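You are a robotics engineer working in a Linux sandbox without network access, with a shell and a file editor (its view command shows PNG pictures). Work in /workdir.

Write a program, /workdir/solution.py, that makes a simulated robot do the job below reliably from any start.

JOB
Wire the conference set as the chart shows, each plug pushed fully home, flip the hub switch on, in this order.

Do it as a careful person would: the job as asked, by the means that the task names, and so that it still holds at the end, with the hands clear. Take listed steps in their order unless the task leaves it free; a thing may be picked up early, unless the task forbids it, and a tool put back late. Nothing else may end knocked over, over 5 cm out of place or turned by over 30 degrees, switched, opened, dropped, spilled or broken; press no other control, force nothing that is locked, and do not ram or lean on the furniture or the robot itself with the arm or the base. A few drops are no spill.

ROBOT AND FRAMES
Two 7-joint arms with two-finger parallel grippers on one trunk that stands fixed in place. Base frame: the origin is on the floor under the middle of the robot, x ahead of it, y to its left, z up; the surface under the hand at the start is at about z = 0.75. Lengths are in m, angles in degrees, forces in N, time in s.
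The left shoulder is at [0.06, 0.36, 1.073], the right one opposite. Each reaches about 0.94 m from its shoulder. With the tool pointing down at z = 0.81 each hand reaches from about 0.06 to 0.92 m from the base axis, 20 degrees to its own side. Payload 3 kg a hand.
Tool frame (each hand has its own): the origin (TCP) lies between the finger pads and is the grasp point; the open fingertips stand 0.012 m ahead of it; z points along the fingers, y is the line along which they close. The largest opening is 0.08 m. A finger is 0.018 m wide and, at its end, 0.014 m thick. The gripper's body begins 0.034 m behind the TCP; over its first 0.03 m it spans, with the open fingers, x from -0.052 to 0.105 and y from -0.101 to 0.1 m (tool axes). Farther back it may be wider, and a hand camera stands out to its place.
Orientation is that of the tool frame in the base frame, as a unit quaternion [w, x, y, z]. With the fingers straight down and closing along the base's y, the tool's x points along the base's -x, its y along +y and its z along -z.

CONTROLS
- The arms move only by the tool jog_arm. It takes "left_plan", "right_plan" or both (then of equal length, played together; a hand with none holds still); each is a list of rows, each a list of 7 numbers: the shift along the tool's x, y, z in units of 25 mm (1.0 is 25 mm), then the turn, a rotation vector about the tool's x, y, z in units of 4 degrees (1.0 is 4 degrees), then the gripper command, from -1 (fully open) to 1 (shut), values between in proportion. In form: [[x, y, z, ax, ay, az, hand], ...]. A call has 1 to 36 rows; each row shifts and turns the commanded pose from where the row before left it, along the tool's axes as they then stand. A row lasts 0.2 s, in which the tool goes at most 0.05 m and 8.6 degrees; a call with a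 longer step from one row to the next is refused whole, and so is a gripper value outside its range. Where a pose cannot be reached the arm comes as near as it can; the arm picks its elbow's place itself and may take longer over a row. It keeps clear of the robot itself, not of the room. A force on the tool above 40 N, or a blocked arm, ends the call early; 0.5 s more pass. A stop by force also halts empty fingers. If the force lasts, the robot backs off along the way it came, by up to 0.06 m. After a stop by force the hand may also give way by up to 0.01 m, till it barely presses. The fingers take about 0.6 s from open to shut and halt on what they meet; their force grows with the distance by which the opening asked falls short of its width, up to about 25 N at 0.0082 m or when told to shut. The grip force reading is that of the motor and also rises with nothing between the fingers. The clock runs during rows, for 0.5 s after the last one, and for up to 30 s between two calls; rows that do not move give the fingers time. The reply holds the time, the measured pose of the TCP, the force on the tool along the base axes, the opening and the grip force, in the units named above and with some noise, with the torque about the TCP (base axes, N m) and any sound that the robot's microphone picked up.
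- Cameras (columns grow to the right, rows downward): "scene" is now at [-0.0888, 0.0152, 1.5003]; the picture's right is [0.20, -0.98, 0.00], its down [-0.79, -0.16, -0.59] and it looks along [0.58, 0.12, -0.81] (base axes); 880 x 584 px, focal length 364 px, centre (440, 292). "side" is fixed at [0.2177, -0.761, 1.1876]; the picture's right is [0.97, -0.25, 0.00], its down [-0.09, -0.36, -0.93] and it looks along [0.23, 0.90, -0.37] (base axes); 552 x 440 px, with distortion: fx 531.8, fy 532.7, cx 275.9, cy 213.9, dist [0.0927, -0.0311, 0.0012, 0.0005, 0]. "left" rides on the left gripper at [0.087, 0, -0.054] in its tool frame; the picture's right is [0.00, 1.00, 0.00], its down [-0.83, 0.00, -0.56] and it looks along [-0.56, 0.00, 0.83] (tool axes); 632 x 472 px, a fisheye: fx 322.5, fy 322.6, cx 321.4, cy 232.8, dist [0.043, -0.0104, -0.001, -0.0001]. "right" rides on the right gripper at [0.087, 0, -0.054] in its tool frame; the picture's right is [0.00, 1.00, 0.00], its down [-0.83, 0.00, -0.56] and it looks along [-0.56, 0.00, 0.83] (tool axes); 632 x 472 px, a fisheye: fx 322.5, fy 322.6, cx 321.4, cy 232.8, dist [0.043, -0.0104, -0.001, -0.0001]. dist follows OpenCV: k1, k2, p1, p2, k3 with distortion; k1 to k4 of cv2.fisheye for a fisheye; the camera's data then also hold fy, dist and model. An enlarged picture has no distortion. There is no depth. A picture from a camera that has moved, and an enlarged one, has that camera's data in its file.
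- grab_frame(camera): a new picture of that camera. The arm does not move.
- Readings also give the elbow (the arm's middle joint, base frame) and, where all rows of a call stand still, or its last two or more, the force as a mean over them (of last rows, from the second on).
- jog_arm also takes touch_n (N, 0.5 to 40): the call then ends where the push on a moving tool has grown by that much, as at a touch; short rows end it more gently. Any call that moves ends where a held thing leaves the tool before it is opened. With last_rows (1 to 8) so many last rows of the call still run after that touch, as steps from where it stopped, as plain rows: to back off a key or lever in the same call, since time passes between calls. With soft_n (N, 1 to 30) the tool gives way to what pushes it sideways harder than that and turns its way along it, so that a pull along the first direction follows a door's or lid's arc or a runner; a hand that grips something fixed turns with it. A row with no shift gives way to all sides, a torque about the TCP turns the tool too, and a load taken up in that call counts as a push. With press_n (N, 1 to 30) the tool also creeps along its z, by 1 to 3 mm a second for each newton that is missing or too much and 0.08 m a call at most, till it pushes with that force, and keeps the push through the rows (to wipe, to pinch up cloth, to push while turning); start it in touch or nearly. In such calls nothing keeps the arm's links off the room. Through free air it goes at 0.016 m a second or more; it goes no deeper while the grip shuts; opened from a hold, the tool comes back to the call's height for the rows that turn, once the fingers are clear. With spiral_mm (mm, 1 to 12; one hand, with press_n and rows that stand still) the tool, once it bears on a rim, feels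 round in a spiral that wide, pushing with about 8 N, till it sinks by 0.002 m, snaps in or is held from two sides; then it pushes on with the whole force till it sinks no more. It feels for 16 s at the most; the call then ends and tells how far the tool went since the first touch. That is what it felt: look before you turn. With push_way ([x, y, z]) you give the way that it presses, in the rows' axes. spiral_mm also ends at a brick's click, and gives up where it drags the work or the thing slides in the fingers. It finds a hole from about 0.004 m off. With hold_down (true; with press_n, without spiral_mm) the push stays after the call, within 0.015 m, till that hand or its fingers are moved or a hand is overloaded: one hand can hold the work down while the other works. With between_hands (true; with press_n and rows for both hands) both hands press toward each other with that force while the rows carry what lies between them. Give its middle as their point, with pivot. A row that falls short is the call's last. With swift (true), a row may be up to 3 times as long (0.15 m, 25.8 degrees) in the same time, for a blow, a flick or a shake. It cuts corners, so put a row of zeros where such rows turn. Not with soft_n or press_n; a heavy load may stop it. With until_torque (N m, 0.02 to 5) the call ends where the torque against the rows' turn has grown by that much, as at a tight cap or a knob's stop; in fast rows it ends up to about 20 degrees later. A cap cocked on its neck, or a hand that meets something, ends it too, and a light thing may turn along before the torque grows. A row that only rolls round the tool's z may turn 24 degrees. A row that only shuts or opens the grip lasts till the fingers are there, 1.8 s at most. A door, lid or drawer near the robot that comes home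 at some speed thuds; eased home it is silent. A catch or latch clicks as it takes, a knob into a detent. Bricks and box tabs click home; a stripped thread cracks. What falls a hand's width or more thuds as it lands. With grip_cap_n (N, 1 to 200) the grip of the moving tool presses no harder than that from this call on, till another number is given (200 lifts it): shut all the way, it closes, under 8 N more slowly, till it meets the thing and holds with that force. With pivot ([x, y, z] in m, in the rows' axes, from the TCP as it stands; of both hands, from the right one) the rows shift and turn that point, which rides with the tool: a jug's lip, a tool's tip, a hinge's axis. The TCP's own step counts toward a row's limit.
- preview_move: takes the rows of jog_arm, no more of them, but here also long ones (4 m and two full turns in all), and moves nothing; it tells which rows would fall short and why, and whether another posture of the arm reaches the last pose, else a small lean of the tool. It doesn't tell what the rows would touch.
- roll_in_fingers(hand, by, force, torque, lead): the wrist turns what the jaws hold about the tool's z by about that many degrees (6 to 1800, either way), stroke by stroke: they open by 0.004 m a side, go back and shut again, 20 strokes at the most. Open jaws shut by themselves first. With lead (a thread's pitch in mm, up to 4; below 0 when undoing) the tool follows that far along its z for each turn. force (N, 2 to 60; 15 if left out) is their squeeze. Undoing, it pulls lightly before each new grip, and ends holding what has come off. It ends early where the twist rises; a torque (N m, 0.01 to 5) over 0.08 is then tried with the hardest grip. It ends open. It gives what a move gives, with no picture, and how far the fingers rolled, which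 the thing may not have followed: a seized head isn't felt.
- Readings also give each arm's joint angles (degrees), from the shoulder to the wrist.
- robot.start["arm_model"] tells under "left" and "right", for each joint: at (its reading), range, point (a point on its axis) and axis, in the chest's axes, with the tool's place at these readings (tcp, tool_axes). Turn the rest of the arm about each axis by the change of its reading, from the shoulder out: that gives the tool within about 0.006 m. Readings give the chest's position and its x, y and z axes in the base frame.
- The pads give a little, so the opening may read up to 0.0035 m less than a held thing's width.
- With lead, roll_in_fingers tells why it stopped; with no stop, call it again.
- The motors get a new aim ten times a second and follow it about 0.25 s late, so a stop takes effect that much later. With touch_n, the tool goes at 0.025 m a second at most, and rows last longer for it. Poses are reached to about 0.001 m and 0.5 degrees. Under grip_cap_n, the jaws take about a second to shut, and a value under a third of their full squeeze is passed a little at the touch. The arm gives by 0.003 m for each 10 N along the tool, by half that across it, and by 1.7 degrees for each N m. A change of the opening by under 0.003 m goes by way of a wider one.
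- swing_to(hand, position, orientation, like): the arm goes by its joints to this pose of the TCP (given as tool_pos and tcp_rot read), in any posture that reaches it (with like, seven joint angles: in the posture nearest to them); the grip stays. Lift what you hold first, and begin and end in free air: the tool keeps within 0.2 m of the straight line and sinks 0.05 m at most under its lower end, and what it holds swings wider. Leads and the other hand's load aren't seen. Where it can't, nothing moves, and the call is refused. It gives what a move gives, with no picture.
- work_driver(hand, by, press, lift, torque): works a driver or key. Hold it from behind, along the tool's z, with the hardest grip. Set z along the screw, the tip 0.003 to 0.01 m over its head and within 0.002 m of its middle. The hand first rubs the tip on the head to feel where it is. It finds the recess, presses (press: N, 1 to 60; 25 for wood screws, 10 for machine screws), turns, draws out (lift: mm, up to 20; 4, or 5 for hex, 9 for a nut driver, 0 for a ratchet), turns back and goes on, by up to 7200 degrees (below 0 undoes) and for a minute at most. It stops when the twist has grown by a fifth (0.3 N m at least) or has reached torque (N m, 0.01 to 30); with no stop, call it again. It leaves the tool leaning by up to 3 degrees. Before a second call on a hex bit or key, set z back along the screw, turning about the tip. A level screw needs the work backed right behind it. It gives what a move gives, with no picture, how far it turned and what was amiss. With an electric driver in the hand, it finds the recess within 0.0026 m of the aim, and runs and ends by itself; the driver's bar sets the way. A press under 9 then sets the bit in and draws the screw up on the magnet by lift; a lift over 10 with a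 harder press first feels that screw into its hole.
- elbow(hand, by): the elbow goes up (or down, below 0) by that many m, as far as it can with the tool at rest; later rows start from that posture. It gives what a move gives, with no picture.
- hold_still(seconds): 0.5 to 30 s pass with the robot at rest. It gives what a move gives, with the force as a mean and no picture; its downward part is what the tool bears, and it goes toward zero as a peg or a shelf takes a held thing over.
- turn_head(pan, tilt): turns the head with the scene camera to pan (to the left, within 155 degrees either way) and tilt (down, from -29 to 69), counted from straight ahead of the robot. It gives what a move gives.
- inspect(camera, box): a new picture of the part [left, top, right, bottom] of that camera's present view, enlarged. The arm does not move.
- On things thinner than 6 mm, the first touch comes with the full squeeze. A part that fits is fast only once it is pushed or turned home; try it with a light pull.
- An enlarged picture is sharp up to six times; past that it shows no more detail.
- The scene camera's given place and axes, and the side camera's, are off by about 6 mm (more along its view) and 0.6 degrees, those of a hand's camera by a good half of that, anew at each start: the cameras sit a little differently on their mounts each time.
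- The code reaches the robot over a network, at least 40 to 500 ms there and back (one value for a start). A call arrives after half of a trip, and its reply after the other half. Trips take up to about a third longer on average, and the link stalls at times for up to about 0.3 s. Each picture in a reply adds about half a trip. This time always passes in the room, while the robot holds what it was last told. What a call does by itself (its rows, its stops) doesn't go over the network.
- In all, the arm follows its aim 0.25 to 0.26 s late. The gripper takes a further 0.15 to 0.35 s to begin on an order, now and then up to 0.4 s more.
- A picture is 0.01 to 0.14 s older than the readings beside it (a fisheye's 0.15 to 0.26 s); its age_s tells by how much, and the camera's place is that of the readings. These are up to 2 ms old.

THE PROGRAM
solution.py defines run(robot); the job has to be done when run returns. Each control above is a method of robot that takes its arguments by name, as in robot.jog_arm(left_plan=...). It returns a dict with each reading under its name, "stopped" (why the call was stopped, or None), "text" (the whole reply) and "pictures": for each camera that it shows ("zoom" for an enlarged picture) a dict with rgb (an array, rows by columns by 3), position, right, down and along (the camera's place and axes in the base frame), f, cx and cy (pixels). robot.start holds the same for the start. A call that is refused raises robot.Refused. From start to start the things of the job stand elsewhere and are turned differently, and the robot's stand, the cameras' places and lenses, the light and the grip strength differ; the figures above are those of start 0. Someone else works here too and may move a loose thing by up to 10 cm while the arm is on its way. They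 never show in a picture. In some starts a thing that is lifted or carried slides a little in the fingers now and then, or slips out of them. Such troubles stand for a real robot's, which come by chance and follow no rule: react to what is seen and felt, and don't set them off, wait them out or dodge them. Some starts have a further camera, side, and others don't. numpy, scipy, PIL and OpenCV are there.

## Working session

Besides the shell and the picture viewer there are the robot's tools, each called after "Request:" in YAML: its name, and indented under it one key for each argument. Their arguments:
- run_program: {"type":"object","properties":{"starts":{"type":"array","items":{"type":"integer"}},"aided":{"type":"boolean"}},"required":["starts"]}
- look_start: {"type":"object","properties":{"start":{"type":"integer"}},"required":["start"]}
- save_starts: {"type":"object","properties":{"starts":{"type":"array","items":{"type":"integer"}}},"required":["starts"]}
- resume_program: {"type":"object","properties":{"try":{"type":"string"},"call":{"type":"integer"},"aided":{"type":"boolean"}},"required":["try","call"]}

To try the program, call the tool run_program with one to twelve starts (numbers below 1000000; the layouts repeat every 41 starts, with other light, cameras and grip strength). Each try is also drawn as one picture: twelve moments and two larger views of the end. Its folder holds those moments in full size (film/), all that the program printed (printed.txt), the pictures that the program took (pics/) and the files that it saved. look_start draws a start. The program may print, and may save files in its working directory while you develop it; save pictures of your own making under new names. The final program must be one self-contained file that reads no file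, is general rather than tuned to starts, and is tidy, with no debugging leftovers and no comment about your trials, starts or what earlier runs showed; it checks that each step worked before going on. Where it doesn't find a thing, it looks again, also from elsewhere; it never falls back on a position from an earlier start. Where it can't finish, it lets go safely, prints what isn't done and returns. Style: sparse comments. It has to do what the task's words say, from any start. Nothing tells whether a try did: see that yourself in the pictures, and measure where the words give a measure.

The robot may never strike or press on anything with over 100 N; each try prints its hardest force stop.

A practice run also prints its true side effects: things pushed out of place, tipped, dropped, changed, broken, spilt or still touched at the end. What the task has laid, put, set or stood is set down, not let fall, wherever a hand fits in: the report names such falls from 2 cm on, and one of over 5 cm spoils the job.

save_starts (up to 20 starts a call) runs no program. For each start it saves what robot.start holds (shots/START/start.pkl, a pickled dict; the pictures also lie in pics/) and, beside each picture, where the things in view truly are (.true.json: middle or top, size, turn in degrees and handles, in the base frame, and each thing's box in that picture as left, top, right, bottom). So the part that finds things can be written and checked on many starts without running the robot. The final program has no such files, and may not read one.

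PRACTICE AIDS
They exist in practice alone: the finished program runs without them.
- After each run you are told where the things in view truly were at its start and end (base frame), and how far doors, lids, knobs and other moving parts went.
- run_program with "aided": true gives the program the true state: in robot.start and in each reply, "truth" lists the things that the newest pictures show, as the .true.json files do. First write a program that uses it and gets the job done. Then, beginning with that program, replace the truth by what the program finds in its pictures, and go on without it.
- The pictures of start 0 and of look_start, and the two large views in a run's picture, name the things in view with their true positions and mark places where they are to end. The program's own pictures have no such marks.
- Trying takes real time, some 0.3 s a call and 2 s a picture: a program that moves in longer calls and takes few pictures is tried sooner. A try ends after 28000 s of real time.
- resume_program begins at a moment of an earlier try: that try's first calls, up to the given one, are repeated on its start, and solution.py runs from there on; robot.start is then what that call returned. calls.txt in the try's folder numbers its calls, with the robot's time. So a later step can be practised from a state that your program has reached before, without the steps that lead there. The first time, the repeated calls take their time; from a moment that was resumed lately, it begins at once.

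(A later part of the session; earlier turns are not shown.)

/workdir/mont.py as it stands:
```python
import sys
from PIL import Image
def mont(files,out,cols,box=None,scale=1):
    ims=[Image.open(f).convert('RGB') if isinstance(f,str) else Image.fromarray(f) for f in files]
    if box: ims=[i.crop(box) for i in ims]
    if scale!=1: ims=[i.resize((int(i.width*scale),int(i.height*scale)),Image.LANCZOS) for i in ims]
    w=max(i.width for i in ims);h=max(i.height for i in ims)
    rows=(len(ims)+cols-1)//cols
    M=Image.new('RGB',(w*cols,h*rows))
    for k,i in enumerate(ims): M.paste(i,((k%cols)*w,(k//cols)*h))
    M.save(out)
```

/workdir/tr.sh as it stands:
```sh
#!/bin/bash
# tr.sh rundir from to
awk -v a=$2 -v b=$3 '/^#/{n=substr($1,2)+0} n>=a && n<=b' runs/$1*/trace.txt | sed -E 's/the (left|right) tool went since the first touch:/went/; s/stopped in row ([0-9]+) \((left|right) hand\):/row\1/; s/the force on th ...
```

```bash
cd /workdir && cat src/70_plan.py src/72_tow.py src/75_switch.py src/rec.py build.sh
```

```text
REACH = 0.78
CRAMPED = 0.335
SNAGGED = 6
CARRY_HEIGHT = TABLE + 0.075
SAFE_HEIGHT = TABLE + 0.23
# The hand leans back from tall devices, and then holds a plug farther behind its front.
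HOLDS = {0: 18 * MM, 8: 22 * MM, 14: 24 * MM, 20: 26 * MM, 25: 30 * MM}

# place and axes are the tool's, hold is its place from the plug's front; without a socket the plug is only moved.
Grip = namedtuple("Grip", "arm colour socket place axes pitch width hold style posture", defaults=[None])
# Paths that draw a lead out by its cable till it hangs free, and that lay it down again.
Tow = namedtuple("Tow", "arm cable draw lay posture")


def hand_points(width):
    """Points on the fingers, the gripper's body with its box and its camera, and the wrist, in the tool frame."""
    inner = width / 2 / MM
    turn = np.arange(8) * np.pi / 4
    return MM * np.vstack([
        box_corners((-9, 9), (-inner - 14, inner + 14), (10, -6)),
        box_corners((-11, 11), (-inner - 26, inner + 26), [-21]),
        *(box_corners((-30 + abs(y) / 13, 0, 30 - abs(y) / 13), [y], (-34, -60, -100)) for y in np.linspace(-104, 104, 15)),
        box_corners([-52], (-21, 0, 21), (-48, -69, -90)),
        box_corners((70, 105), (-25, 0, 25), (-42, -70)),
        [(48 * np.cos(t), 48 * np.sin(t), z) for t in turn for z in (-125, -170)]])


def gap_to(bench, points, place, near=0.27, plugs=True):
    """How far these points keep from the wall and from the things near a place."""
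    gaps = [bench.wall - points[:, 1].max()]
    for origin, box_axes, box in bench.solids(plugs):
        if np.linalg.norm(origin[:2] - place[:2]) < near:
            beyond = np.abs((points - origin) @ box_axes - box.mean(1)) - np.ptp(box, axis=1) / 2
            gaps.append(beyond.max(1).min())
    return min(gaps)


def clearance(bench, place, axes, width, **options):
    return gap_to(bench, place + hand_points(width) @ axes.T, place, **options)


def dangles(bench, plug):
    """A plug that hangs from a socket by its pin seems to lie inside the device."""
    return gap_to(bench, plug.point + [HALF_BODY * heading(plug.yaw)], plug.point, plugs=False) < 0


def stretch(arm, point, yaw, pitch):
    """How far out the wrist is for this pose; infinite where the last joint can't turn so far."""
    out = point - 0.2 * tool_axes(yaw, pitch)[:, 2] - [0.06, 0.36 * arm.sign, 0]
    twist = arm.sign * (yaw - bearing(out))
    return np.hypot(out[0], out[1]) if -190 < twist < 105 and abs(yaw) < 150 else np.inf


def backed_off(bench, place, axes):
    """The place, drawn away from the wall and the devices till the hand has room."""
    place = np.minimum(place, [np.inf, bench.wall - 0.115, np.inf])
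    for _ in range(12):
        place[0] -= 5 * MM * (clearance(bench, place, axes, 0.02) < 0.01)
    return place


def lift_path(bench, grip):
    """Up, and round till the plug faces ahead."""
    raised, ahead = at_height(grip.place, CARRY_HEIGHT), tool_axes(0, grip.pitch)
    return [(grip.place + 5 * MM * UP, grip.axes), (raised, grip.axes),
            (backed_off(bench, np.minimum(raised, [0.49, 1, 1]), ahead), ahead)]


def sight_path(bench, grip, socket, side):
    """To where the hand camera sees a socket past the held plug."""
    axes = tool_axes(0, grip.pitch)
    place = backed_off(bench, at_height(socket.point + [-0.064, 0.045 * side, 0], TABLE + (122 + grip.pitch / 2) * MM), axes)
    return [(place - [0.025, 0, 0.022 + grip.pitch / 2 * MM], axes), (place, axes)]


def near_side(bench, grip, socket):
    """The side of a socket toward the held lead, from where its cable doesn't cross the view."""
    lead = np.vstack([bench.lines[grip.colour], grip.place])
    return 1 if socket.point[1] < min(lead[:, 1].mean(), bench.wall - 0.16) else -1


def entry_path(grip, socket):
    """To where the held plug's pin stands just before a socket."""
    way, axes = heading(socket.yaw), tool_axes(socket.yaw, grip.pitch)
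    start = socket.point + frame(socket.yaw) @ grip.hold - (KINDS[grip.colour].pin + 5) * MM * way
    return [(start - 0.014 * way + 0.025 * UP, axes), (start, axes)]


def skewed(grip, nose_up, left):
    """The grip as it is if the plug was tilted about its heel, or off to the side, when it was taken."""
    heel = np.array([-25, 0, -3]) * MM
    return grip._replace(pitch=grip.pitch - nose_up, hold=heel + frame(0, -nose_up) @ (grip.hold - heel) - [0, left * MM, 0])


def exit_path(place, axes):
    """From a seated plug up and back, away from the devices."""
    back = heading(bearing(axes[:, 0]))
    return [(place + up * UP + far * back, axes) for up, far in ((0.03, 0.008), (0.06, 0.03), (SAFE_HEIGHT - place[2], 0.045))]


def from_above(path):
    """A path with the way down to it and the way up from it."""
    first, last = ((at_height(place, SAFE_HEIGHT), axes) for place, axes in (path[0], path[-1]))
    return [first, *path, last]


def route(bench, grip):
    """The poses that a grip commits the arm to."""
    path = [(grip.place, grip.axes)] + lift_path(bench, grip)
    if grip.socket:
        path += sight_path(bench, grip, grip.socket, near_side(bench, grip, grip.socket)) + entry_path(grip, grip.socket)
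        path += exit_path(path[-1][0] + 0.015 * heading(grip.socket.yaw), path[-1][1])
    return from_above(path)


def seated_strands(bench, colour):
    """Points on the seated plugs, and on the half of this lead that rises to one."""
    line = bench.lines[colour]
    line = line[len(line) // 2:] if len(bench.open_ends(colour)) == 1 else line[:0]
    line = bench.view.slide_to(line, TABLE + np.interp(bench.rear - line[:, :1], [0.05, 0.15], [30, 6]) * MM)
    sockets = [bench.socket(*port) for port in bench.plugged]
    return np.vstack([line] + [socket.point - np.outer(np.arange(0, 55, 2) * MM, heading(socket.yaw)) for socket in sockets])


def find_strands(bench, view, colour, plug, drift):
    """Points near a plug where both views allow a strand that the fingers must not catch."""
    grid = level_grid(plug.point, 0, 0.09, 0.09, MM)
    shares = lead_shares(view, grid, MM)
    axes, kind = frame(plug.yaw), KINDS[colour]
    local = level_grid(np.array([-0.01, 0, 0]), 0, 0.04, 0.04, 2 * MM).reshape(-1, 3)

    def seen(other, height):
        points = at_height(plug.point, TABLE + height * MM) + local @ axes.T
        share = on_grid(shares[other], grid, view.slide_to(points, plug.point[2]))
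        return (share > 0.5) & (bench.cable_at(other, points - drift) > 0.5), points

    own = np.abs(local[:, 1]) < (kind.width / 2 + 8) * MM
    top = (np.abs(local[:, 1]) < (kind.width / 2 - 1) * MM) & (np.abs(local[:, 0]) < HALF_BODY)
    strands = [seated_strands(bench, colour)]
    for other in KINDS:
        if other == colour:
            here, points = seen(other, 3)
            strands.append(points[here & ~own])
            continue
        highest = 32 if len(bench.open_ends(other)) < 2 else 14 if (seen(other, kind.height)[0] & top).sum() > 3 else 2
        for height in range(2, highest + 1, 6):
            here, points = seen(other, height)
            room = bench.hub.point[0] - points[:, 0]
            strands.append(points[here & (height <= np.interp(room, [0.1, 0.2], [32, 14]))
                                  & (height >= np.interp(room, [0.05, 0.11], [20, 0]) * (highest > 14))])
    bodies = box_corners(*(np.arange(-h, h + 1, 2) * MM for h in (20, 6, 4)))
    strands += [other.point + drift + bodies @ frame(other.yaw).T for plugs in bench.loose.values() for other in plugs
                if 0.012 < np.linalg.norm(other.point + drift - plug.point) < 0.13]
    return np.vstack(strands)


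def rests_on_strand(plug, strands):
    along, aside, up = ((strands - plug.point) @ frame(plug.yaw)).T / MM
    aside = aside[(np.abs(along) < 24) & (np.abs(aside) < 20) & (up < 16)]
    return min((aside > 5).sum(), (aside < -5).sum()) > 3


def snagging(strands, place, axes, width):
    """Cost of the strands that the fingers would straddle or press down on coming to this place."""
    local = np.abs((strands - place) @ axes[:, :2]) / MM
    near = ramp(local[:, 0], 13, 9) * (strands[:, 2] > place[2] - 13.5 * MM)
    beyond = local[:, 1] - width / 2 / MM
    return 12 * np.tanh((near * ramp(beyond, 3, 0)).sum() / 4) + 3 * np.tanh((near * ramp(beyond, 17, 13)).sum() / 60)


def seating_cost(bench, arm, colour, end, pitch):
    """How badly the hand, leaning so, fits in once the plug is home and has pushed the device back to the rail."""
    socket, pushed = bench.socket(colour, end), copy(bench)
    socket, pushed.devices = socket._replace(point=np.r_[bench.rear, socket.point[1:]]), dict(bench.devices)
    pushed.set_socket(colour, end, socket)
    seat = socket.point - HOLDS[pitch] * heading(socket.yaw) + 9 * MM * UP
    out = stretch(arm, seat, socket.yaw, pitch)
    own, others = (clearance(pushed, seat, tool_axes(socket.yaw, pitch), 0.01, near=near) for near in (0.05, 0.27))
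    if out > REACH or own < MM:
        return np.inf
    return 2 * out + 3 * ramp(others, 6 * MM, 0) + 3 * ramp(others, 0, -20 * MM)


def grip_poses(bench, arm, colour, plug, end):
    """Cost and grip for each way of setting the fingers on a plug that the room allows."""
    kind = KINDS[colour]
    uses = [(8, None, pitch) for pitch in (0, 8, 20)]
    uses += [(seating_cost(bench, arm, colour, end, pitch), bench.socket(colour, end), pitch) for pitch in HOLDS if end]
    turns = [(0, 10)] + [(turn, 7) for turn in (0, -10, 10, -20, 20)]
    for (cost, goal, pitch), (turn, spare), roll in product(uses, turns, (0, -8, 8)):
        yaw, slant, tilt = wrap(plug.yaw + turn), np.radians(abs(turn)), np.sin(np.radians(abs(roll)))
        width = (kind.width + spare + 18 * np.sin(slant)) / np.cos(slant) * MM
        upright = frame(yaw, 0, roll)
        axes = upright @ tool_axes(0, pitch)
        height = tip_depth(pitch) + (width / 2 + 0.01) * tilt
        middle = at_height(plug.point + (HALF_BODY - HOLDS[pitch]) * heading(plug.yaw), arm.table + kind.height / 2 * MM)
        place = middle + upright[:, 2] * (arm.table + height - middle[2]) / upright[2, 2]
        out = stretch(arm, place, yaw, pitch)
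        if cost < np.inf and out < REACH and (gap := clearance(bench, place, axes, width)) > 0:
            hold = np.array([-HOLDS[pitch], 0, height - (kind.height + kind.width * tilt) / 2 * MM])
            yield (cost + pitch / 15 + abs(turn) / 8 + abs(roll) / 5 - spare / 4 + 4 * ramp(gap, 8 * MM, -2 * MM) + out,
                   Grip(arm, colour, goal, place, axes, pitch, width, hold, (goal is None, pitch, turn)))


def tip_depth(pitch):
    """How far the fingertips stand below the tool's origin."""
    return (12.3 * np.cos(np.radians(pitch)) + 8 * np.sin(np.radians(pitch))) * MM


def best_grip(bench, arms, colour, plug, end, tried, strands=np.empty((0, 3))):
    """The cheapest grip that catches no other strand; None if there is none."""
    options = [(cost + snag + 2.5 * tried[grip.style] + 2 * tried[grip.socket is None], grip)
               for arm in arms for cost, grip in grip_poses(bench, arm, colour, plug, end)
               if (snag := snagging(strands, grip.place, grip.axes, grip.width)) < SNAGGED]
    postures, best, least = {}, None, np.inf
    for cost, grip in sorted(options, key=lambda option: option[0]):
        if cost > least:
            break
        if (grip.arm, grip.style) not in postures:
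            postures[grip.arm, grip.style] = grip.arm.linkage.easiest_posture(route(bench, grip), bench.wall)
        strain, posture = postures[grip.arm, grip.style]
        if cost + strain < least:
            best, least = grip._replace(posture=posture), cost + strain
    return best


def boot_hold(pitch):
    """How far behind a plug's front the fingers close on its boot."""
    return (42 + pitch / 6) * MM


def nearer_arm(bench, arms, socket):
    return arms[int(socket.point[1] < bench.middle + 0.12)]


def boot_grip(bench, arms, colour, end):
    """The most upright grip behind a seated plug that leaves the hand room to push it."""
    socket, width = bench.socket(colour, end), (KINDS[colour].width + 7) * MM
    arm = nearer_arm(bench, arms, socket)
    for pitch in (0, 8, 14, 20, 25):
        place = at_height(socket.point - boot_hold(pitch) * heading(socket.yaw), arm.table + SOCKET_HEIGHT + 3 * MM)
        axes = tool_axes(socket.yaw, pitch)
        if clearance(bench, place + [8 * MM, 0, 0], axes, width, plugs=False) > 2 * MM or pitch == 25:
            strain, posture = arm.linkage.easiest_posture(from_above([(place, axes)]), bench.wall)
            if strain < np.inf:
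                return Grip(arm, colour, socket, place, axes, pitch, width, None, None, posture)
    return None


def block_goal(bench):
    """Where the power block is set down: beside the last device, and far enough forward to leave the hand room."""
    edge = max((origin + box_corners(*box) @ axes.T)[:, 1].max() for origin, axes, box in bench.solids())
    left = max(edge + BLOCK_SIZE[1] / 2 + 0.015, bench.middle + 0.385)
    return backed_off(bench, np.array([0.55, left, TABLE + BLOCK_SIZE[2]]), tool_axes(0, -12))


def pairings(bench, colour):
    """The open ends with their plugs, best first, so that the lead neither crosses itself nor covers its other plug."""
    ends, plugs = bench.open_ends(colour), bench.loose[colour]
    if len(ends) == 1 or len(plugs) == 1:
        return [(end, plugs[0]) for end in ends]
    ends.sort(key=lambda end: bench.socket(colour, end).point[1])
    plugs = sorted(plugs, key=lambda plug: plug.point[1])
    spans = [side * (bench.socket(colour, end).point[1] - other.point[1])
             for side, end, other in zip((-1, 1), ends, plugs[::-1])]
    first = np.argmin(spans) if min(spans) > 0.06 else np.argmax(spans)
    return [(ends[i], plugs[i]) for i in (first, 1 - first)]


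def crowding(bench, colours, points):
    """From 0 where fingers have room around these points to 1 where one of these leads lies on them."""
    taken = np.any([bench.cables[colour] for colour in colours], axis=0)
    if not taken.any():
        return np.zeros(points.shape[:-1])
    return on_grid(ramp(ndimage.distance_transform_edt(~taken) * BENCH_CELL, 0.04, 0), bench.grid, points)


def free_spot(bench, grip, wanted):
    """A place near the wanted one where a held plug can lie with room for the fingers."""
    spots = box_corners(np.arange(0.39, 0.481, 0.01), wanted[1] + np.arange(-0.08, 0.081, 0.01), [TABLE])
    bodies = spots[:, None] + np.outer([-0.01, 0, 0.01], heading(0))
    costs = 0.3 * crowding(bench, KINDS.keys() - {grip.colour}, bodies).mean(1)
    costs += np.linalg.norm((spots - wanted)[:, :2], axis=1)
    costs += [stretch(grip.arm, spot, 0, grip.pitch) > REACH or spot[1] > bench.wall - 0.12 for spot in spots]
    return spots[costs.argmin()]


CABLE_OPENING = 14 * MM
# Where a lowered plug comes to lie, from the place where it first touches the table.
LANDING = box_corners((-0.055, -0.04, -0.025), (-0.01, 0.01), [0])


def fit_cable(view, colour, guess):
    """Refines the place and heading of a stretch of cable."""
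    grid = level_grid(guess.point, 0, 0.045, 0.045, MM)
    share = lead_shares(view, grid, MM)[colour]
    found = []
    for yaw in guess.yaw + np.arange(-24, 25, 3):
        strip = level_grid(guess.point, yaw, 0.012, 0.02, MM)
        scores = ndimage.correlate1d(on_grid(share, grid, strip).mean(0), np.r_[-1, -1, 0, 0, 0, 2, 2, 2, 0, 0, 0, -1, -1] / 6)
        found.append(Sighting(strip[len(strip) // 2, scores.argmax()], yaw, scores.max()))
    return max(found, key=lambda cable: cable.score)


def cable_grips(bench, colour, tried):
    """Cost, place with its heading toward the plug that would hang lowest, and that plug's drop, for each free stretch."""
    line, whole = bench.lines[colour], len(bench.open_ends(colour)) == 2
    others = [points for other, points in bench.lines.items() if other != colour]
    for i in range(12, len(line) - 12, 2):
        near, far, yaw = i * TRACE_STEP, (len(line) - i) * TRACE_STEP, bearing(line[i - 2] - line[i + 2])
        along, aside, _ = np.abs((np.vstack(others + [line[:i - 10], line[i + 10:]]) - line[i]) @ frame(yaw)).T
        gap = np.maximum(along - 9 * MM, aside - CABLE_OPENING / 2 - 14 * MM).min()
        if gap > 0 and on_grid(bench.shares[colour], bench.grid, line[i - 1:i + 2]).min() > 0.2 and (whole or near < 0.2):
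            cost = 12 * (abs(near - far) if whole else near) + 4 * ramp(gap, 9 * MM, 0)
            cost += 3 * sum(np.linalg.norm((place - line[i])[:2]) < 0.025 for place in tried)
            hang = (max(near, far) if whole else near) + max(LEAD_LENGTH - near - far, 0) / 2
            yield cost, Sighting(line[i], yaw + 180 * (whole and far > near), 1.0), hang


def lay_path(table, spot, way, long, short):
    """Down and back from over a spot with both hanging strands taut, so that they lie straight and drop off the fingers."""
    spot, back = at_height(spot, table + 0.018), -heading(way)
    arc = [spot + (long - short + (short - 0.02) * np.sin(angle)) * back + short * np.cos(angle) * UP
           for angle in np.radians(np.linspace(0, 80, 6))]
    return [spot + (long + 0.035) * UP, spot + (long + 0.005) * UP] + arc


def tether(bench, colour, point, hang):
    """The point, drawn toward a lead's seated plug till the cable from there to the hand is slack."""
    for end in set(ENDS) - set(bench.open_ends(colour)):
        out = point - bench.socket(colour, end).point + [0.04, 0, 0]
        radius = np.sqrt(max((LEAD_LENGTH - 0.06 - hang) ** 2 - out[2] ** 2, 0.1 ** 2))
        point = point - at_height(out, 0) * max(1 - radius / np.hypot(*out[:2]), 0)
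    return point


def lay_spots(bench, colour, landing, ways):
    """Costs, places and headings for laying a lead down, with room where its plugs may land (from the place)."""
    wanted = np.mean([(bench.socket(colour, end) or bench.hub).point[1] for end in bench.open_ends(colour)])
    options = box_corners(np.arange(0.37, 0.511, 0.02), bench.middle + np.arange(-0.4, 0.391, 0.015), ways)
    spots, ways = options * [1, 1, 0] + TABLE * UP, options[:, 2]
    points = spots[:, None] + landing @ Rotation.from_rotvec(np.outer(-ways, UP), degrees=True).as_matrix()
    crowd, ahead = crowding(bench, KINDS.keys() - {colour}, points), points[..., 0]
    costs = 4 * (crowd.mean(1) + crowd.max(1)) + 3 * np.abs(points[..., 1].mean(1) - wanted) + np.abs(ways) / 45
    costs += 5 * ramp(ahead.min(1), 0.44, 0.3) ** 2 + 3 * ramp(ahead.max(1) + np.abs(ways) * MM, 0.51, 0.56)
    costs += 10 * ramp(np.abs(points[..., 1] - bench.middle).max(1), 0.38, 0.42)
    return [(costs[i], spots[i], ways[i]) for i in costs.argsort()[:600] if ahead[i].min() > 0.3]


def has_room(bench, arm, place, yaw):
    return CRAMPED < stretch(arm, place, yaw, 0) < REACH and clearance(bench, place, tool_axes(yaw), CABLE_OPENING) > 4 * MM


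def draw_path(bench, arm, colour, place, axes, hang, above):
    """Up and away from the plugs, so that they slide out from under other leads; a lead that slips falls on the table."""
    line = bench.lines[colour]
    hanging = line if len(bench.open_ends(colour)) == 2 else line[:int(hang / TRACE_STEP)]
    away = 0.2 * hang * heading(bearing(place - hanging.mean(0)))
    path = [(place, axes)]
    for share, nearest in ((0.3, FRONT_EDGE + 0.04), (0.9, FRONT_EDGE + 0.08)):
        point = place + away + share * np.array([0, np.clip(above[1] - place[1], -hang / 3, hang / 3), hang])
        point[0] = np.clip(point[0], nearest, 0.47)
        while stretch(arm, point, 0, 0) < CRAMPED:
            point[0] += 0.01
        path.append((backed_off(bench, tether(bench, colour, point, hang), axes), axes))
    return path


def tow_paths(bench, arm, colour, cable, hang, yaw):
    """Cost and paths of a tow for a hand that takes the cable at this heading; None if the arm can't make it."""
    place = at_height(cable.point, arm.table + tip_depth(0))
    if not has_room(bench, arm, place, yaw):
        return None
    facing, ahead, short, landing = cable.yaw, 0.03, hang, LANDING
    if len(bench.open_ends(colour)) == 2:
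        side = np.copysign(1, (place - bench.lines[colour].mean(0)) @ heading(cable.yaw + 90))
        facing, ahead, short = cable.yaw - 90 * side, 0, np.clip(LEAD_LENGTH - hang, 0.06, hang)
        landing = np.vstack([LANDING + [back, left * side, 0]
                             for back, left in ((0, 0.025), (short - hang, -0.045), (short - hang, -0.085))])
    for cost, spot, way in lay_spots(bench, colour, landing, range(-90, 91, 15)):
        turned = wrap(yaw + way - facing)
        above, *lay = lay_path(arm.table, spot - ahead * heading(way), way, hang, short)
        if (bench.on_table(lay[-1] + [0.025, 0, 0]) and abs(turned - yaw) < 175
                and np.allclose(tether(bench, colour, above, hang), above)
                and all(has_room(bench, arm, point, turned) for point in (lay[-1], lay[1], above))):
            draw = draw_path(bench, arm, colour, place, tool_axes(yaw), hang, above) + [(above, tool_axes(turned))]
            return cost + abs(turned - yaw) / 90, draw, [(point, tool_axes(turned)) for point in lay]
    return None


def best_tow(bench, arms, colour, tried):
    options = []
    for cost, cable, hang in sorted(cable_grips(bench, colour, tried), key=lambda option: option[0]):
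        for arm, turn in product(arms, (0, 180)) if len(options) < 12 else ():
            if paths := tow_paths(bench, arm, colour, cable, hang, wrap(cable.yaw + turn)):
                options.append((cost + paths[0], arm, cable, *paths[1:]))
    best, least = None, np.inf
    for cost, arm, cable, draw, lay in sorted(options, key=lambda option: option[0]):
        if cost < least - 0.5:
            strain, posture = arm.linkage.easiest_posture(from_above(draw + lay), bench.wall)
            if cost + strain < least:
                best, least = Tow(arm, cable, draw, lay, posture), cost + strain
    return best


def hoist_paths(bench, grip):
    """Paths that lift a lead clear of the others by a held plug, and that lower it into a loop on top of them."""
    arm, axes = grip.arm, tool_axes(0, grip.pitch)
    goal, top = (grip.socket or bench.hub).point[1], LEAD_LENGTH + 0.03
    spots = lay_spots(bench, grip.colour, np.vstack([LANDING + [0, left, 0] for left in (-0.02, 0.02)]), [0])
    spot = next(at_height(spot, arm.table) for _, spot, _ in spots if abs(spot[1] - goal) > 0.06)
    side = np.copysign(1, goal - spot[1])
    draw = [np.array([0.44, arm.aim[1], arm.table + top / 2]), spot + [0.05, 0, top]]
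    lay = spot + [(0.05, 0, top - 0.04), (-0.08, 0, top - 0.19), (-0.08, 0.09 * side, top - 0.3), (0, 0.11 * side, 0.08)]
    return [[(backed_off(bench, np.maximum(point, [0.39, -1, 0]), axes), axes) for point in path] for path in (draw, lay)]
SWITCH_PLACE = np.array([36, -54, 32]) * MM
SWITCH_TRAVEL = 12 * MM


def find_slider(view, hub):
    """Middle of the hub's orange slider."""
    grid = level_grid(hub.point + frame(hub.yaw) @ SWITCH_PLACE, hub.yaw, 0.035, 0.04, 0.4 * MM)
    red, green, blue = np.moveaxis(view.sample(grid, 0.4 * MM), -1, 0)
    labels, count = ndimage.label((red > 1.3 * green) & (green > 1.5 * blue) & (green > 0.28 * red) & view.shows(grid))
    sizes = np.bincount(labels.ravel())[1:]
    return grid[labels == 1 + sizes.argmax()].mean(0) if count and sizes.max() > 300 else None




import pickle, time, sys, traceback
np.set_printoptions(precision=4,suppress=True,linewidth=200)
LIMIT_S=1000;LIMIT_BAD=4
class Abort(Exception): pass
class Rec:
    def __init__(s,robot):
        s.r=robot;s.start=robot.start;s.Refused=robot.Refused;s.last=robot.start;s.log=[];s.n=0;s.t0=time.time();s.moves=[];s.out=open('trace.txt','w');s.states=[];s.grip=None;s.bad=0
    def note(s,*a): print(*a,file=s.out,flush=True)
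    def __getattr__(s,name):
        def f(**kw):
            fr=sys._getframe(1);tag='';col=''
            while fr:
                if isinstance(fr.f_locals.get('self'),Job):
                    if not tag and fr.f_code.co_name!='w': tag=fr.f_code.co_name
                    if not col and fr.f_code.co_name in('wire_lead','press_home','is_home'): col=fr.f_locals['colour']
                fr=fr.f_back
            if s.last['clock']-s.start['clock']>LIMIT_S or s.bad>=LIMIT_BAD: raise Abort()
            try: r=getattr(s.r,name)(**kw);s.n+=1
            except s.Refused as e: s.note('   > refused',name,e);print('REFUSED',s.n,name,str(e)[:100]);raise
            if 'clock' in r and 'left_tool_pos' in r:
                s.last=r;s.moves.append((s.n,name,kw,{k:v for k,v in r.items() if k not in('pictures','truth')}))
                if name in('jog_arm','swing_to'):
                    h=kw.get('hand') or ('left' if 'left_plan' in kw else 'right')
                    extra=[l[:150] for l in r['text'].split('\n') if not l.startswith(('left_','right_','chest','head','clock','stops so','left joints','right joints'))]
                    extra=[('touch' if 'as much as was asked' in l else l) for l in extra]
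                    s.note('#%d'%s.n,r['clock'],h[0],tag,(np.array(r[h+'_tool_pos'])*1000).round(1),'F',r[h+'_wrist_force'],'w',r[h+'_opening'],'%s e%d'%(np.round(r[h+'_joint angles']).astype(int),r[h+'_elbow'][1]*1000) if tag in('rest','sight_socket','hover','wire_end','') or 'press_n' in kw else '',np.round(kw['like']).astype(int) if tag=='hover' and 'like' in kw else '',*extra)
                    if tag=='press_home' and 'snap' in r['text']: print('[RESNAP',s.n,col,end='] ')
                    if r['stopped'] and 'touch' not in extra and 'press_n' not in kw: print('[STOP',s.n,tag,r['stopped'][31:76].replace('the force on the tool passed its',''),end='] ');s.bad+=0.5*('held' not in r['stopped'])
            for c,p in r.get('pictures',{}).items():
                s.log.append(dict(n=s.n,cam=kw.get('camera'),tag=tag+' '+col,pic={k:v for k,v in p.items() if k!='rgb'},truth=r.get('truth'),grip=s.grip,read={k:v for k,v in s.last.items() if k not in('pictures','truth','text','arm_model')}))
            return r
        return f
def brief(x):
    if isinstance(x,Grip): return 'Grip(%s %s yaw %.0f p%d roll %.0f style %s hold %s)'%(x.arm.side[0],(x.place[:2]*1000).round(),np.degrees(np.arctan2(-x.axes[0,1],x.axes[1,1])),x.pitch,np.degrees(x.axes[2,1]),x.style,None if x.hold is None else (x.hold*1000).round(1))
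    if isinstance(x,Tow): return 'Tow(%s %s)'%(x.arm.side[0],[(*(p*1000).round().astype(int).tolist(),round(bearing(-a[:,0]))) for p,a in x.draw+x.lay[-1:]])
    if isinstance(x,Sighting): return 'S(%s %.1f %.2f)'%((x.point[:2]*1000).round(1),x.yaw,x.score)
    return str(x)[:100]
REC=None
def traced(f):
    def w(*a,**k):
        r=f(*a,**k);REC.note('   >',f.__name__,*[x for x in a if isinstance(x,str)],brief(r))
        if f.__name__=='pick_up':
            REC.bad+=0.7*(r is None);REC.grip=r and tuple(r._replace(arm=r.arm.side,socket=r.socket and tuple(r.socket)))
            print('%d:%s%s'%(REC.n,a[1][:3],'-' if r is None else '~relay' if r.socket is None else ''),end=' ')
        if f.__name__=='fit_seated_plug': print('%s%.0f/'%(a[1][:3],r.score*100),end='')
        if f.__name__=='fit_front': print('none' if r is None else '%.1f'%((r.point-a[1].point)[0]*1000),end=' ')
        if f.__name__=='press_home': REC.bad+=1.0*(not r)
        if f.__name__=='find_socket' and r is None: print('nosock',end=' ');REC.bad+=0.4
        if f.__name__=='pin_is_in' and not a[1].snapped: print('.',end='')
        if f.__name__=='push_in': print('in' if r else 'FAIL',end=' | ');REC.bad+=0.6*(not r)
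        if f.__name__=='pull_out': print('%d:pull-%s%s'%(REC.n,a[1][:3],'' if r else '-FAIL'),end=' ');REC.bad+=0.3*(not r)
        if f.__name__ in('push_by_boot','lay_down','fetch_block','hoist','press_home'): print(f.__name__,end=' ')
        return r
    return w
for _n in ('best_grip','fit_plug','fit_seated_plug','fit_front','find_socket','best_tow','fit_cable','boot_grip','find_slider','find_block'): globals()[_n]=traced(globals()[_n])
for _n in ('pick_up','push_in','pull_out','press_home','pin_is_in','push_by_boot','lay_down','fetch_block','hoist'): setattr(Job,_n,traced(getattr(Job,_n)))
_look=Bench.look
def _l(b):
    _look(b);REC.note('   > bench',REC.n,'plugged',len(b.plugged),'empty',len(b.empty),{c:[brief(p) for p in b.loose[c]] for c in KINDS if b.loose[c]} if 0 else [len(b.loose[c]) for c in KINDS])
    REC.states.append((REC.n,set(b.plugged),b.camera_error,b.hub and tuple(b.hub),{c:tuple(s) for c,s in b.devices.items()}))
Bench.look=_l
def run(robot):
    global REC
    REC=Rec(robot);job=Job(REC)
    try:
        dev_work(job) if 'dev_work' in globals() else job.work()
        job.finish();job.report()
    except Abort: print('ABORT')
    except Exception: traceback.print_exc(file=sys.stdout)
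    pickle.dump(dict(log=REC.log,moves=REC.moves,states=REC.states,mounts={a.side:a.mount for a in job.arms}),open('log.pkl','wb'));print('clock',REC.last['clock'],'calls',REC.n)
#!/bin/sh
# build.sh final | build.sh dev [extra.py]
cd /workdir
if [ "$1" = final ]; then cat src/[0-9]*.py > solution.py; else cat src/[0-9]*.py src/rec.py $2 > solution.py; fi
python -c "import solution"
```

```bash
cd /workdir && ./tr.sh 033_start93 120 250 | cut -c1-200; cat dev.py sc.py hv.py | head -120
```

```text
#121 238.0 r make_room [ 500.2 -485.1 1369.8] F [0.4, 0.0, -0.2] w 0.0191 
#122 240.6 l hover [ 307.9 -117.5 980.1] F [0.1, 1.2, -0.1] w 0.0192 [ 62 5 0 127 0 49 -33] e260 [ 63 5 0 127 0 48 -33]
#123 242.0 l hover [ 306.6 -116.6 844.3] F [0.5, 1.1, -0.2] w 0.0142 [ 61 20 1 130 -1 30 -32] e196 
 > fit_cable white S([ 309.3 -118.6] 261.1 0.80)
#125 243.9 l set_fingers [ 308.6 -118.1 778.3] F [-0.3, 0.3, 0.4] w 0.0142 
#126 247.0 l set_fingers [ 309.8 -117.9 762.4] F [0.0, -0.7, -0.5] w 0.0142 touch
#127 247.8 l set_fingers [ 309.8 -117.9 762.4] F [0.4, -0.1, -0.6] w 0.0142 
#128 248.8 l pull_out [ 309.8 -117.9 762.4] F [0.1, 0.0, -0.2] w 0.0024 
#129 256.6 l pull_out [ 312.7 -141.1 931.2] F [0.2, -0.1, -0.9] w 0.0024 
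#130 264.4 l pull_out [ 425.7 -156.3 1037.7] F [0.3, -1.3, -0.9] w 0.0024 
#131 268.5 l pull_out [ 508. -160.1 1068.2] F [0.3, 0.3, -0.1] w 0.0024 
#132 276.3 l pull_out [ 267.5 -160. 811. ] F [-1.3, 0.1, 0.8] w 0.0024 
#133 277.9 l pull_out [ 267.6 -159.8 811. ] F [0.5, 1.1, 0.2] w 0.0699 
#134 279.1 l pull_out [ 266.3 -158.9 851. ] F [0.4, 0.0, -0.4] w 0.0699 
 > pull_out white True
#135 280.3 l rise [ 269. -157.6 981.9] F [0.8, -0.1, -0.9] w 0.0699 
#136 283.1 l rest [ 449.3 365.6 1219.4] F [-0.7, 0.2, -0.2] w 0.0699 [ 0 -31 -1 127 0 84 -1] e358 
#137 285.1 r rest [ 449.9 -334.8 1219.6] F [-0.1, 0.4, 0.0] w 0.0191 [ 1 -30 2 127 1 84 3] e-357 
 > bench 138 plugged 6 empty 6 [0, 2, 0, 0, 2]
 > best_grip white device Grip(l [ 401. -124.] yaw -7 p25 roll 0 style (False, 25, 0) hold [-30. 0. 9.5])
#139 288.8 r make_room [ 499.7 -484.8 1369.9] F [0.2, -0.4, 0.0] w 0.0191 
#140 293.4 l hover [ 400.8 -123.8 979.5] F [0.6, 0.3, 0.8] w 0.0699 [137 52 -83 125 50 40 21] e124 [137 54 -84 124 52 42 19]
#141 295.3 l hover [ 401.6 -123.9 848. ] F [-0.5, -0.5, 0.3] w 0.0272 [125 56 -63 123 62 27 16] e87 
 > fit_plug white S([ 417.1 -127.8] -8.0 0.74)
 > best_grip white device Grip(l [ 401. -126.] yaw -8 p25 roll 0 style (False, 25, 0) hold [-30. 0. 9.5])
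#143 297.9 l set_fingers [ 401.6 -126.6 780.4] F [-0.6, -0.7, 0.5] w 0.0245 
#144 299.9 l set_fingers [ 401.1 -125.4 768.5] F [-0.3, -0.7, 0.2] w 0.0245 touch
#145 300.7 l set_fingers [ 400.4 -125.3 768.8] F [1.0, 0.5, 0.9] w 0.0245 
#146 301.9 l pick_up [ 400.5 -126.8 808.3] F [0.0, -0.8, -0.3] w 0.0245 
 > pick_up white device None
#147 303.3 l rise [ 399.6 -123.7 977.2] F [0.6, -0.2, -0.6] w 0.0245 
#148 308.0 l rest [ 450. 365.4 1220.3] F [-0.3, 0.0, 0.3] w 0.0245 [ 0 -30 0 127 0 84 -1] e362 
#149 309.9 r rest [ 450.2 -334.6 1219.6] F [0.2, 1.0, 0.5] w 0.0191 [ 1 -30 2 127 1 84 2] e-357 
 > bench 150 plugged 6 empty 6 [0, 2, 0, 0, 2]
 > best_grip white hub Grip(r [ 452. -198.] yaw -3 p0 roll 0 style (False, 0, 0) hold [-18. 0. 7.3])
#151 313.3 r hover [ 452.4 -197.5 979.6] F [-0.1, -0.6, 0.1] w 0.0191 [ 28 -14 -5 148 -2 45 27] e-363 [ 28 -14 -6 148 -2 45 27]
#152 314.7 r hover [ 449.7 -196.2 844.5] F [0.3, 0.0, -0.7] w 0.0271 [ 28 6 -4 152 1 22 25] e-313 
 > fit_plug white S([ 455.4 -198.7] 0.5 0.80)
 > best_grip white hub Grip(r [ 451. -199.] yaw 0 p0 roll 0 style (False, 0, 0) hold [-18. 0. 7.3])
#154 317.2 r set_fingers [ 451.2 -197.7 778.4] F [1.1, -0.4, 0.6] w 0.0271 
#155 319.4 r set_fingers [ 451.4 -198.4 763.3] F [-1.1, 1.1, -0.4] w 0.0271 
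#156 320.6 r pick_up [ 451.4 -198.4 763.2] F [-0.2, -0.7, -0.8] w 0.0165 
#157 322.2 r pick_up [ 451.8 -197.9 823.8] F [-0.2, -0.5, -0.2] w 0.0165 
 > pick_up white hub Grip(r [ 451. -198.] yaw 0 p0 roll 0 style (False, 0, 0) hold [-18. 0. 8.])
#158 325.2 r sight_socket [528.3 6.8 873.7] F [-0.2, -0.3, -0.1] w 0.0165 [ 38 24 1 118 0 39 38] e-234 
 > find_socket white S([592.3 50.9] 0.1 0.99)
#160 328.0 r push_in [559.2 51.2 788.7] F [0.1, -0.4, -0.6] w 0.0165 
#161 331.1 r push_in [575.6 50.7 790.9] F [-1.0, 0.1, 0.1] w 0.0165 heard: snap touch
 > pin_is_in True
 > push_in Grip(r [ 451. -198.] yaw 0 p0 roll 0 style (False, 0, 0) hold [-18. 0. 8.])
#162 332.2 r let_go [575.9 50.9 791.7] F [-0.1, -1.1, -0.6] w 0.024 
#163 334.6 r let_go [530.1 48.7 979.4] F [-0.2, -0.2, -0.7] w 0.024 
#164 337.0 r rest [ 449.4 -337.5 1219.7] F [-0.1, 0.2, -0.6] w 0.024 [ 1 -30 2 127 1 84 2] e-359 
 > bench 165 plugged 7 empty 5 [0, 1, 0, 0, 2]
 > best_grip white device Grip(l [ 434. -101.] yaw -68 p25 roll 0 style (False, 25, 0) hold [-30. 0. 9.5])
#166 340.9 r make_room [ 499.8 -485.3 1369.6] F [0.8, -1.1, -1.0] w 0.024 
#167 345.2 l hover [ 433.5 -100.7 980.1] F [-0.4, 0.9, 0.1] w 0.0245 [124 28 -75 128 65 35 -63] e180 [126 31 -78 127 68 38 -65]
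#168 346.6 l hover [ 432.1 -101.2 841.5] F [-0.4, -0.2, 0.3] w 0.0272 [106 41 -52 124 91 31 -82] e105 
 > fit_plug white S([ 437.8 -119. ] -71.5 0.81)
 > best_grip white device Grip(l [ 433. -104.] yaw -72 p25 roll 0 style (False, 25, 0) hold [-30. 0. 9.5])
#170 349.6 l set_fingers [ 433. -105.2 779.8] F [0.2, -0.4, 0.4] w 0.0272 
#171 351.8 l set_fingers [ 433.2 -103.8 765.9] F [0.5, 0.0, 0.1] w 0.0272 
#172 352.8 l pick_up [ 433.1 -104.8 765.9] F [-0.6, -0.1, 1.3] w 0.0162 
#173 356.2 l pick_up [ 433. -105.3 825.1] F [0.3, 1.0, 0.0] w 0.0162 
 > pick_up white device Grip(l [ 433. -105.] yaw -72 p25 roll 0 style (False, 25, 0) hold [-30. 0. 10.8])
#174 360.4 l sight_socket [522.4 250.4 885.9] F [0.9, 0.0, 0.1] w 0.0162 [104 42 -76 146 93 24 -48] e122 
 > find_socket white S([588. 291.8] -4.2 0.98)
#176 363.4 l push_in [543.5 294.6 792.1] F [0.6, 0.0, 0.6] w 0.0162 
#177 365.9 l push_in [554.8 294.9 793.4] F [-2.5, -0.7, 0.6] w 0.0162 touch
#178 367.5 l push_in [556. 294.5 793.3] F [-0.2, 0.2, -0.3] w 0.0162 touch
#179 369.7 l pin_is_in [556. 293.7 798.9] F [0.2, -0.3, 0.2] w 0.0162 
#180 370.9 l pin_is_in [556. 295.1 793.1] F [-3.3, -0.3, 0.5] w 0.0162 
 > pin_is_in False
#181 372.3 l push_in [539.4 296.9 793.6] F [0.2, 0.0, -0.1] w 0.0162 
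#182 373.5 l push_in [529.3 297.4 833.4] F [-0.4, 0.5, 0.0] w 0.0162 
 > push_in None
#183 375.5 l lay_down [470.9 282.1 783.4] F [0.4, 0.8, -0.3] w 0.0162 
#184 377.8 l lay_down [470.7 282.9 766. ] F [0.2, 0.3, 0.9] w 0.0162 touch
#185 379.0 l lay_down [470.7 282.9 766. ] F [-0.4, -0.4, 0.8] w 0.0273 
#186 380.2 l lay_down [469.4 282.6 805.9] F [-0.8, 0.0, -0.9] w 0.0273 
 > lay_down None
#187 381.6 l rise [470.1 284.8 981.4] F [-0.1, 0.4, 0.8] w 0.0273 
#188 386.4 l rest [ 449.8 364.7 1220.3] F [0.0, 0.6, 0.2] w 0.0273 [ 0 -30 0 126 0 84 0] e362 
#189 388.4 r rest [ 449.4 -334.7 1219.6] F [0.5, 0.0, 0.8] w 0.024 [ 1 -30 2 127 1 84 3] e-355 
 > bench 190 plugged 7 empty 5 [0, 1, 0, 0, 2]
 > best_grip white device Grip(l [485. 299.] yaw 36 p20 roll 0 style (False, 20, 0) hold [-26. 0. 9.3])
#191 395.2 l hover [484.9 299.2 979.5] F [0.4, 0.7, -0.2] w 0.0273 [ 139 29 -123 157 18 28 36] e231 [ 142 27 -126 157 13 27 40]
#192 396.8 l hover [485.5 296.5 843.8] F [-0.9, -0.1, -0.1] w 0.0273 [ 80 19 -63 158 3 2 53] e235 
 > fit_plug white S([495.9 314.2] 43.0 0.39)
 > best_grip white device Grip(l [487. 306.] yaw 43 p20 roll 0 style (False, 20, 0) hold [-26. 0. 9.3])
#194 399.8 l set_fingers [487.9 306.2 780.3] F [0.1, -0.3, -0.3] w 0.0273 
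#195 401.9 l set_fingers [487. 306.1 764.7] F [-0.3, -0.3, -1.0] w 0.0273 
#196 403.1 l pick_up [487.1 306.2 764.6] F [0.0, -0.2, 0.7] w 0.0098 
#197 404.3 l pick_up [487.1 306.2 764.6] F [-0.5, 0.3, 1.2] w 0.0267 
#198 405.5 l pick_up [487.5 306.6 806.5] F [-0.4, -0.3, -0.3] w 0.0267 
 > pick_up white device None
#199 407.0 l rise [489.1 304.9 982.1] F [0.4, -0.3, 0.0] w 0.0267 
#200 411.7 l rest [ 449.8 365.1 1220. ] F [0.0, -0.3, 0.4] w 0.0267 [ 0 -30 0 127 0 84 -1] e360 
 > bench 201 plugged 7 empty 5 [0, 1, 0, 0, 2]
 > best_grip white device Grip(l [489. 308.] yaw 44 p0 roll 0 style (True, 0, 0) hold [-18. 0. 7.3])
#202 415.3 l hover [489.1 307.3 979.4] F [-0.1, -1.0, 0.6] w 0.0267 [ 6 -12 1 147 0 45 51] e358 [ 7 -12 0 147 0 45 51]
#203 416.6 l hover [488.1 307.4 845.7] F [0.7, -0.5, -0.4] w 0.0267 [ 6 7 1 150 0 22 51] e345 
 > fit_plug white S([493.3 308.5] 43.0 0.51)
 > best_grip white device Grip(l [490. 306.] yaw 43 p0 roll 0 style (True, 0, 0) hold [-18. 0. 7.3])
#205 418.9 l set_fingers [489.2 305.4 777.9] F [0.3, 0.1, 0.2] w 0.0267 
#206 421.1 l set_fingers [489.8 306.1 763.5] F [-1.0, -0.2, -0.5] w 0.0267 
#207 422.3 l pick_up [490.2 306.1 763.6] F [-0.7, 0.9, -0.4] w 0.0096 
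#208 423.5 l pick_up [490.3 306.1 763.6] F [0.1, 0.9, 0.4] w 0.0264 
#209 424.7 l pick_up [489.3 306. 804. ] F [-0.2, -0.1, 0.1] w 0.0264 
 > pick_up white device None
#210 426.1 l rise [490.4 304.6 976.4] F [-0.1, 0.1, -0.3] w 0.0264 
#211 428.1 l rest [ 449.3 365.4 1220.4] F [-0.2, 0.3, -0.4] w 0.0264 [ 0 -31 -1 127 0 84 -1] e361 
 > bench 212 plugged 7 empty 5 [0, 1, 0, 0, 2]
 > best_tow white Tow(r [(460, 259, 762, 109), (431, 260, 813, 109), (431, 226, 915, 109), (480, -85, 973, 0), (332, -85, 798, 0)])
#213 432.5 l make_room [ 600.1 365.5 1369.9] F [0.8, 0.5, -0.3] w 0.0264 
#214 435.2 r hover [460.1 259.6 979.2] F [1.1, 0.3, -0.3] w 0.024 [ 47 40 14 74 -10 67 -47] e-150 [ 48 40 12 74 -9 67 -47]
#215 436.6 r hover [459.5 260.3 844.7] F [-0.1, -0.6, -0.1] w 0.0142 [ 48 50 13 78 -12 53 -46] e-129 
 > fit_cable white S([455.1 259.5] 84.5 0.72)
#217 439.0 r set_fingers [455. 259.3 778.3] F [-0.3, 0.0, 0.3] w 0.0142 
#218 442.3 r set_fingers [455.4 259.7 762.2] F [-0.5, 0.3, -0.5] w 0.0142 touch
#219 443.1 r set_fingers [455.4 259.7 762.2] F [-0.5, 0.8, 2.4] w 0.0141 
#220 444.3 r pull_out [455.8 259.7 762.2] F [0.4, -0.6, 2.8] w 0.0028 
#221 452.1 r pull_out [432.3 215.8 914.7] F [0.4, 0.9, 0.4] w 0.0028 
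#222 459.9 r pull_out [459.2 41. 947.2] F [0.3, -0.4, -0.9] w 0.0028 
#223 465.7 r pull_out [478.8 -85.4 971.2] F [-0.2, -0.9, -0.2] w 0.0028 
#224 471.1 r pull_out [331.1 -85.4 796.6] F [-0.5, 0.6, -0.2] w 0.0028 
#225 472.7 r pull_out [331.3 -85.3 796.3] F [0.1, -0.1, -1.0] w 0.0703 
#226 473.9 r pull_out [330.7 -85.5 836. ] F [0.4, 0.5, 0.1] w 0.0703 
 > pull_out white True
#227 476.4 l rest [ 449.7 365.6 1219.7] F [-0.5, 0.4, 0.1] w 0.0264 [ 0 -30 -1 127 0 84 -1] e359 
#228 477.6 r rise [331.4 -83.6 976.2] F [0.1, 0.4, 1.1] w 0.0703 
#229 479.6 r rest [ 449.4 -335.2 1219.8] F [0.7, -0.6, -0.6] w 0.0703 [ 1 -30 2 127 1 84 3] e-361 
 > bench 230 plugged 7 empty 5 [0, 0, 0, 0, 2]
 > best_tow white Tow(l [(338, -13, 762, -94), (349, 20, 798, -94), (349, 43, 868, -94), (480, 260, 921, 0), (384, 260, 789, 0)])
#231 483.1 l hover [338.3 -13.1 979.8] F [-0.1, -0.1, 0.7] w 0.0264 [ 32 -7 22 141 4 46 -43] e313 [ 31 -7 22 141 4 46 -44]
#232 484.5 l hover [336.9 -9.6 840.1] F [0.7, 0.3, 0.2] w 0.0136 [ 32 12 20 144 -10 24 -34] e258 
 > fit_cable white S([331.3 -13.5] -85.0 0.56)
#234 486.4 l set_fingers [331.3 -13. 779.5] F [-0.2, 0.4, 0.1] w 0.0136 
#235 489.5 l set_fingers [331.5 -13.5 762.3] F [0.9, -0.5, 0.9] w 0.0135 touch
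#236 490.3 l set_fingers [332.7 -13.3 762.4] F [-0.1, 0.0, -0.5] w 0.0136 
#237 491.5 l pull_out [332.6 -13.3 762.3] F [0.2, 0.5, 0.0] w 0.0025 
#238 499.3 l pull_out [374.3 86.5 878.9] F [0.3, -0.7, -0.1] w 0.0025 
#239 507.1 l pull_out [464.2 238. 914. ] F [0.0, 1.1, -1.0] w 0.0025 
#240 508.9 l pull_out [479.7 260.6 919.9] F [0.3, -0.4, -0.2] w 0.0025 
#241 513.2 l pull_out [383.2 259.7 788.4] F [-0.1, -0.6, 0.3] w 0.0025 
#242 515.2 l pull_out [383.2 259.9 788.5] F [-0.3, -0.2, -0.3] w 0.0704 
#243 516.4 l pull_out [383.9 261.2 829.3] F [-0.1, 1.0, 0.4] w 0.0704 
 > pull_out white True
#244 517.8 l rise [382.2 264.6 978.5] F [1.3, 0.9, -0.3] w 0.0704 
#245 519.8 l rest [ 449.5 365.6 1220.2] F [-0.9, 0.0, -0.5] w 0.0704 [ 0 -30 -1 127 0 84 -1] e362 heard: pop, thud
 > bench 246 plugged 7 empty 6 [0, 1, 0, 0, 2]
 > best_grip white device None
 > pick_up white device None
 > bench 247 plugged 7 empty 6 [0, 1, 0, 0, 2]
 > best_grip white device None
 > pick_up white device None
import pickle,time,glob,os,sys,json
from PIL import Image
from mont import mont
for f in sorted(glob.glob('src/[0-9]*.py')): exec(compile(open(f).read(),f,'exec'))
np.set_printoptions(precision=4,suppress=True,linewidth=200)
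def rundir(n): return sorted(glob.glob('runs/%03d_*'%n))[0] if isinstance(n,int) else n
def load(n):
    d=rundir(n);D=pickle.load(open(d+'/log.pkl','rb'))
    fs=[f for f in sorted(glob.glob(d+'/pics/*.png'),key=lambda f:int(os.path.basename(f).split('_')[0])) if not os.path.basename(f).startswith('000')]
    if len(fs)!=len(D['log']): print('pics',len(fs),len(D['log']))
    for q,f in zip(D['log'],fs[-len(D['log']):]): q['file']=f;q['mounts']=D.get('mounts');q['run']=n
    return D['log']
def rgb(q): return np.array(Image.open(q['file']).convert('RGB'))
def view(q):
    p=dict(q['pic'],rgb=rgb(q));h=q['cam']
    if h not in('left','right'): return View(p)
    R=View(p).axes@MOUNT_AXES.T;m=q['mounts'][h]
    return View(p,np.array(q['read'][h+'_tool_pos'])+R@m[0],R@m[1])
def label(im,t):
    im=np.ascontiguousarray(im);cv2.putText(im,str(t),(4,18),0,0.6,(255,255,0),2);return im
def show(Q,cols=4,scale=0.7,out='v/a.png'):
    mont([label(rgb(q),'%s %s'%(q['n'],q['tag'])) for q in Q],out,cols,scale=scale)
def shot(s): return pickle.load(open('shots/%d/start.pkl'%s,'rb'))
def start_view(S,h):
    p=S['pictures'][h];m=fit_mount(p,S[h+'_opening']) or (MOUNT_PLACE,MOUNT_AXES)
    R=View(p).axes@MOUNT_AXES.T
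    return View(p,np.array(S[h+'_tool_pos'])+R@m[0],R@m[1])
def u8(im,g=1): return np.ascontiguousarray(np.clip(im*g,0,255).astype(np.uint8))
def true_plugs(T,c):
    out=[]
    for t in T or []:
        if t['name']==c+' plug':
            yaw=wrap(t['yaw']+90);k=KINDS[c]
            out.append(Sighting(np.array(t['centre'])-(k.pin-9)/2*MM*heading(yaw),yaw,t.get('tilt')))
    return out
def fake_arm(q):
    h=q['cam'];a=Arm.__new__(Arm);a.side=h;a.reply=q['read'];a.mount=q['mounts'][h];return a
def view(q):
    p=dict(q['pic'],rgb=rgb(q))
    return fake_arm(q).view_of(p) if q['cam'] in('left','right') else View(p)
def gam(im,g=0.6): return u8(255*(np.clip(im,0,255)/255.)**g)
def shim(sh): return u8(np.stack([sh['white']+sh['red']+0.6*sh['black'],sh['white']+sh['green']+0.6*sh['black'],sh['white']+sh['blue']],-1)[::-1,::-1],255)
def scenes(r,lo=0,hi=9999,cols=3,w=500,out='v/a.png',tags=('look','prepare')):
    Q=[q for q in load(r) if q['cam']=='scene' and q['pic']['f']>500 and lo<=q['n']<=hi]
    mont([label(cv2.resize(gam(rgb(q)),None,fx=w/rgb(q).shape[1],fy=w/rgb(q).shape[1],interpolation=cv2.INTER_AREA)[int(w*0.1):],'%s %s'%(q['n'],q['tag'])) for q in Q],out,cols)
def bench_at(run,n):
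    d=glob.glob('runs/%s*'%run)[0];L=load(d);D=pickle.load(open(d+'/log.pkl','rb'))
    q=[q for q in L if q['cam']=='scene' and q['pic']['f']>500 and q['n']<=n][-1]
    b=Bench(None);S=[s for s in D.get('states',[]) if s[0]<=n]
    if S and S[-1][3]:
        s=S[-1];b.plugged=set(s[1]);b.camera_error=s[2];b.hub=Sighting(*s[3]);b.devices={c:Sighting(*v) for c,v in s[4].items()}
    b.read(b.head_view(dict(q['pic'],rgb=rgb(q)),b.camera_error));b.truth=q['truth']
    return b
def bench_im(b,s=1):
    im=b.view.sample(b.grid,BENCH_CELL);im=gam(im*100/np.median(im))[::-1,::-1]
    im=cv2.resize(im,None,fx=s,fy=s,interpolation=cv2.INTER_AREA)
    px=lambda p:((b.grid[-1,-1]-p)[...,1::-1]/BENCH_CELL*s).round().astype(np.int32)
    return im,px
def bench_shot(s):
    S=shot(s);b=Bench(None);b.read(View(S['pictures']['scene']));return b
from dev import *
r=sys.argv[1];L=load(glob.glob('runs/%s*'%r)[0])
ns=[q['n'] for q in L if q['cam']=='scene' and q['pic']['f']>500]
lo,hi=(int(sys.argv[2]),int(sys.argv[3])) if len(sys.argv)>2 else (0,9999)
ims=[]
for n in ns:
    if lo<=n<=hi:
        b=bench_at(r,n);im,px=bench_im(b,0.7);ims.append(label(im[:,30:-60],n))
mont(ims,'v/a.png',4)
from dev import *
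L=load(glob.glob('runs/%s*'%sys.argv[1])[0]);lo,hi=int(sys.argv[2]),int(sys.argv[3]);w=int(sys.argv[4]) if len(sys.argv)>4 else 380
Q=[q for q in L if q['cam']!='scene' and lo<=q['n']<=hi]
mont([label(cv2.resize(gam(rgb(q)),(w,int(w*rgb(q).shape[0]/rgb(q).shape[1])),interpolation=cv2.INTER_AREA),'%s %s'%(q['n'],q['tag'])) for q in Q],'v/a.png',1560//w)
```

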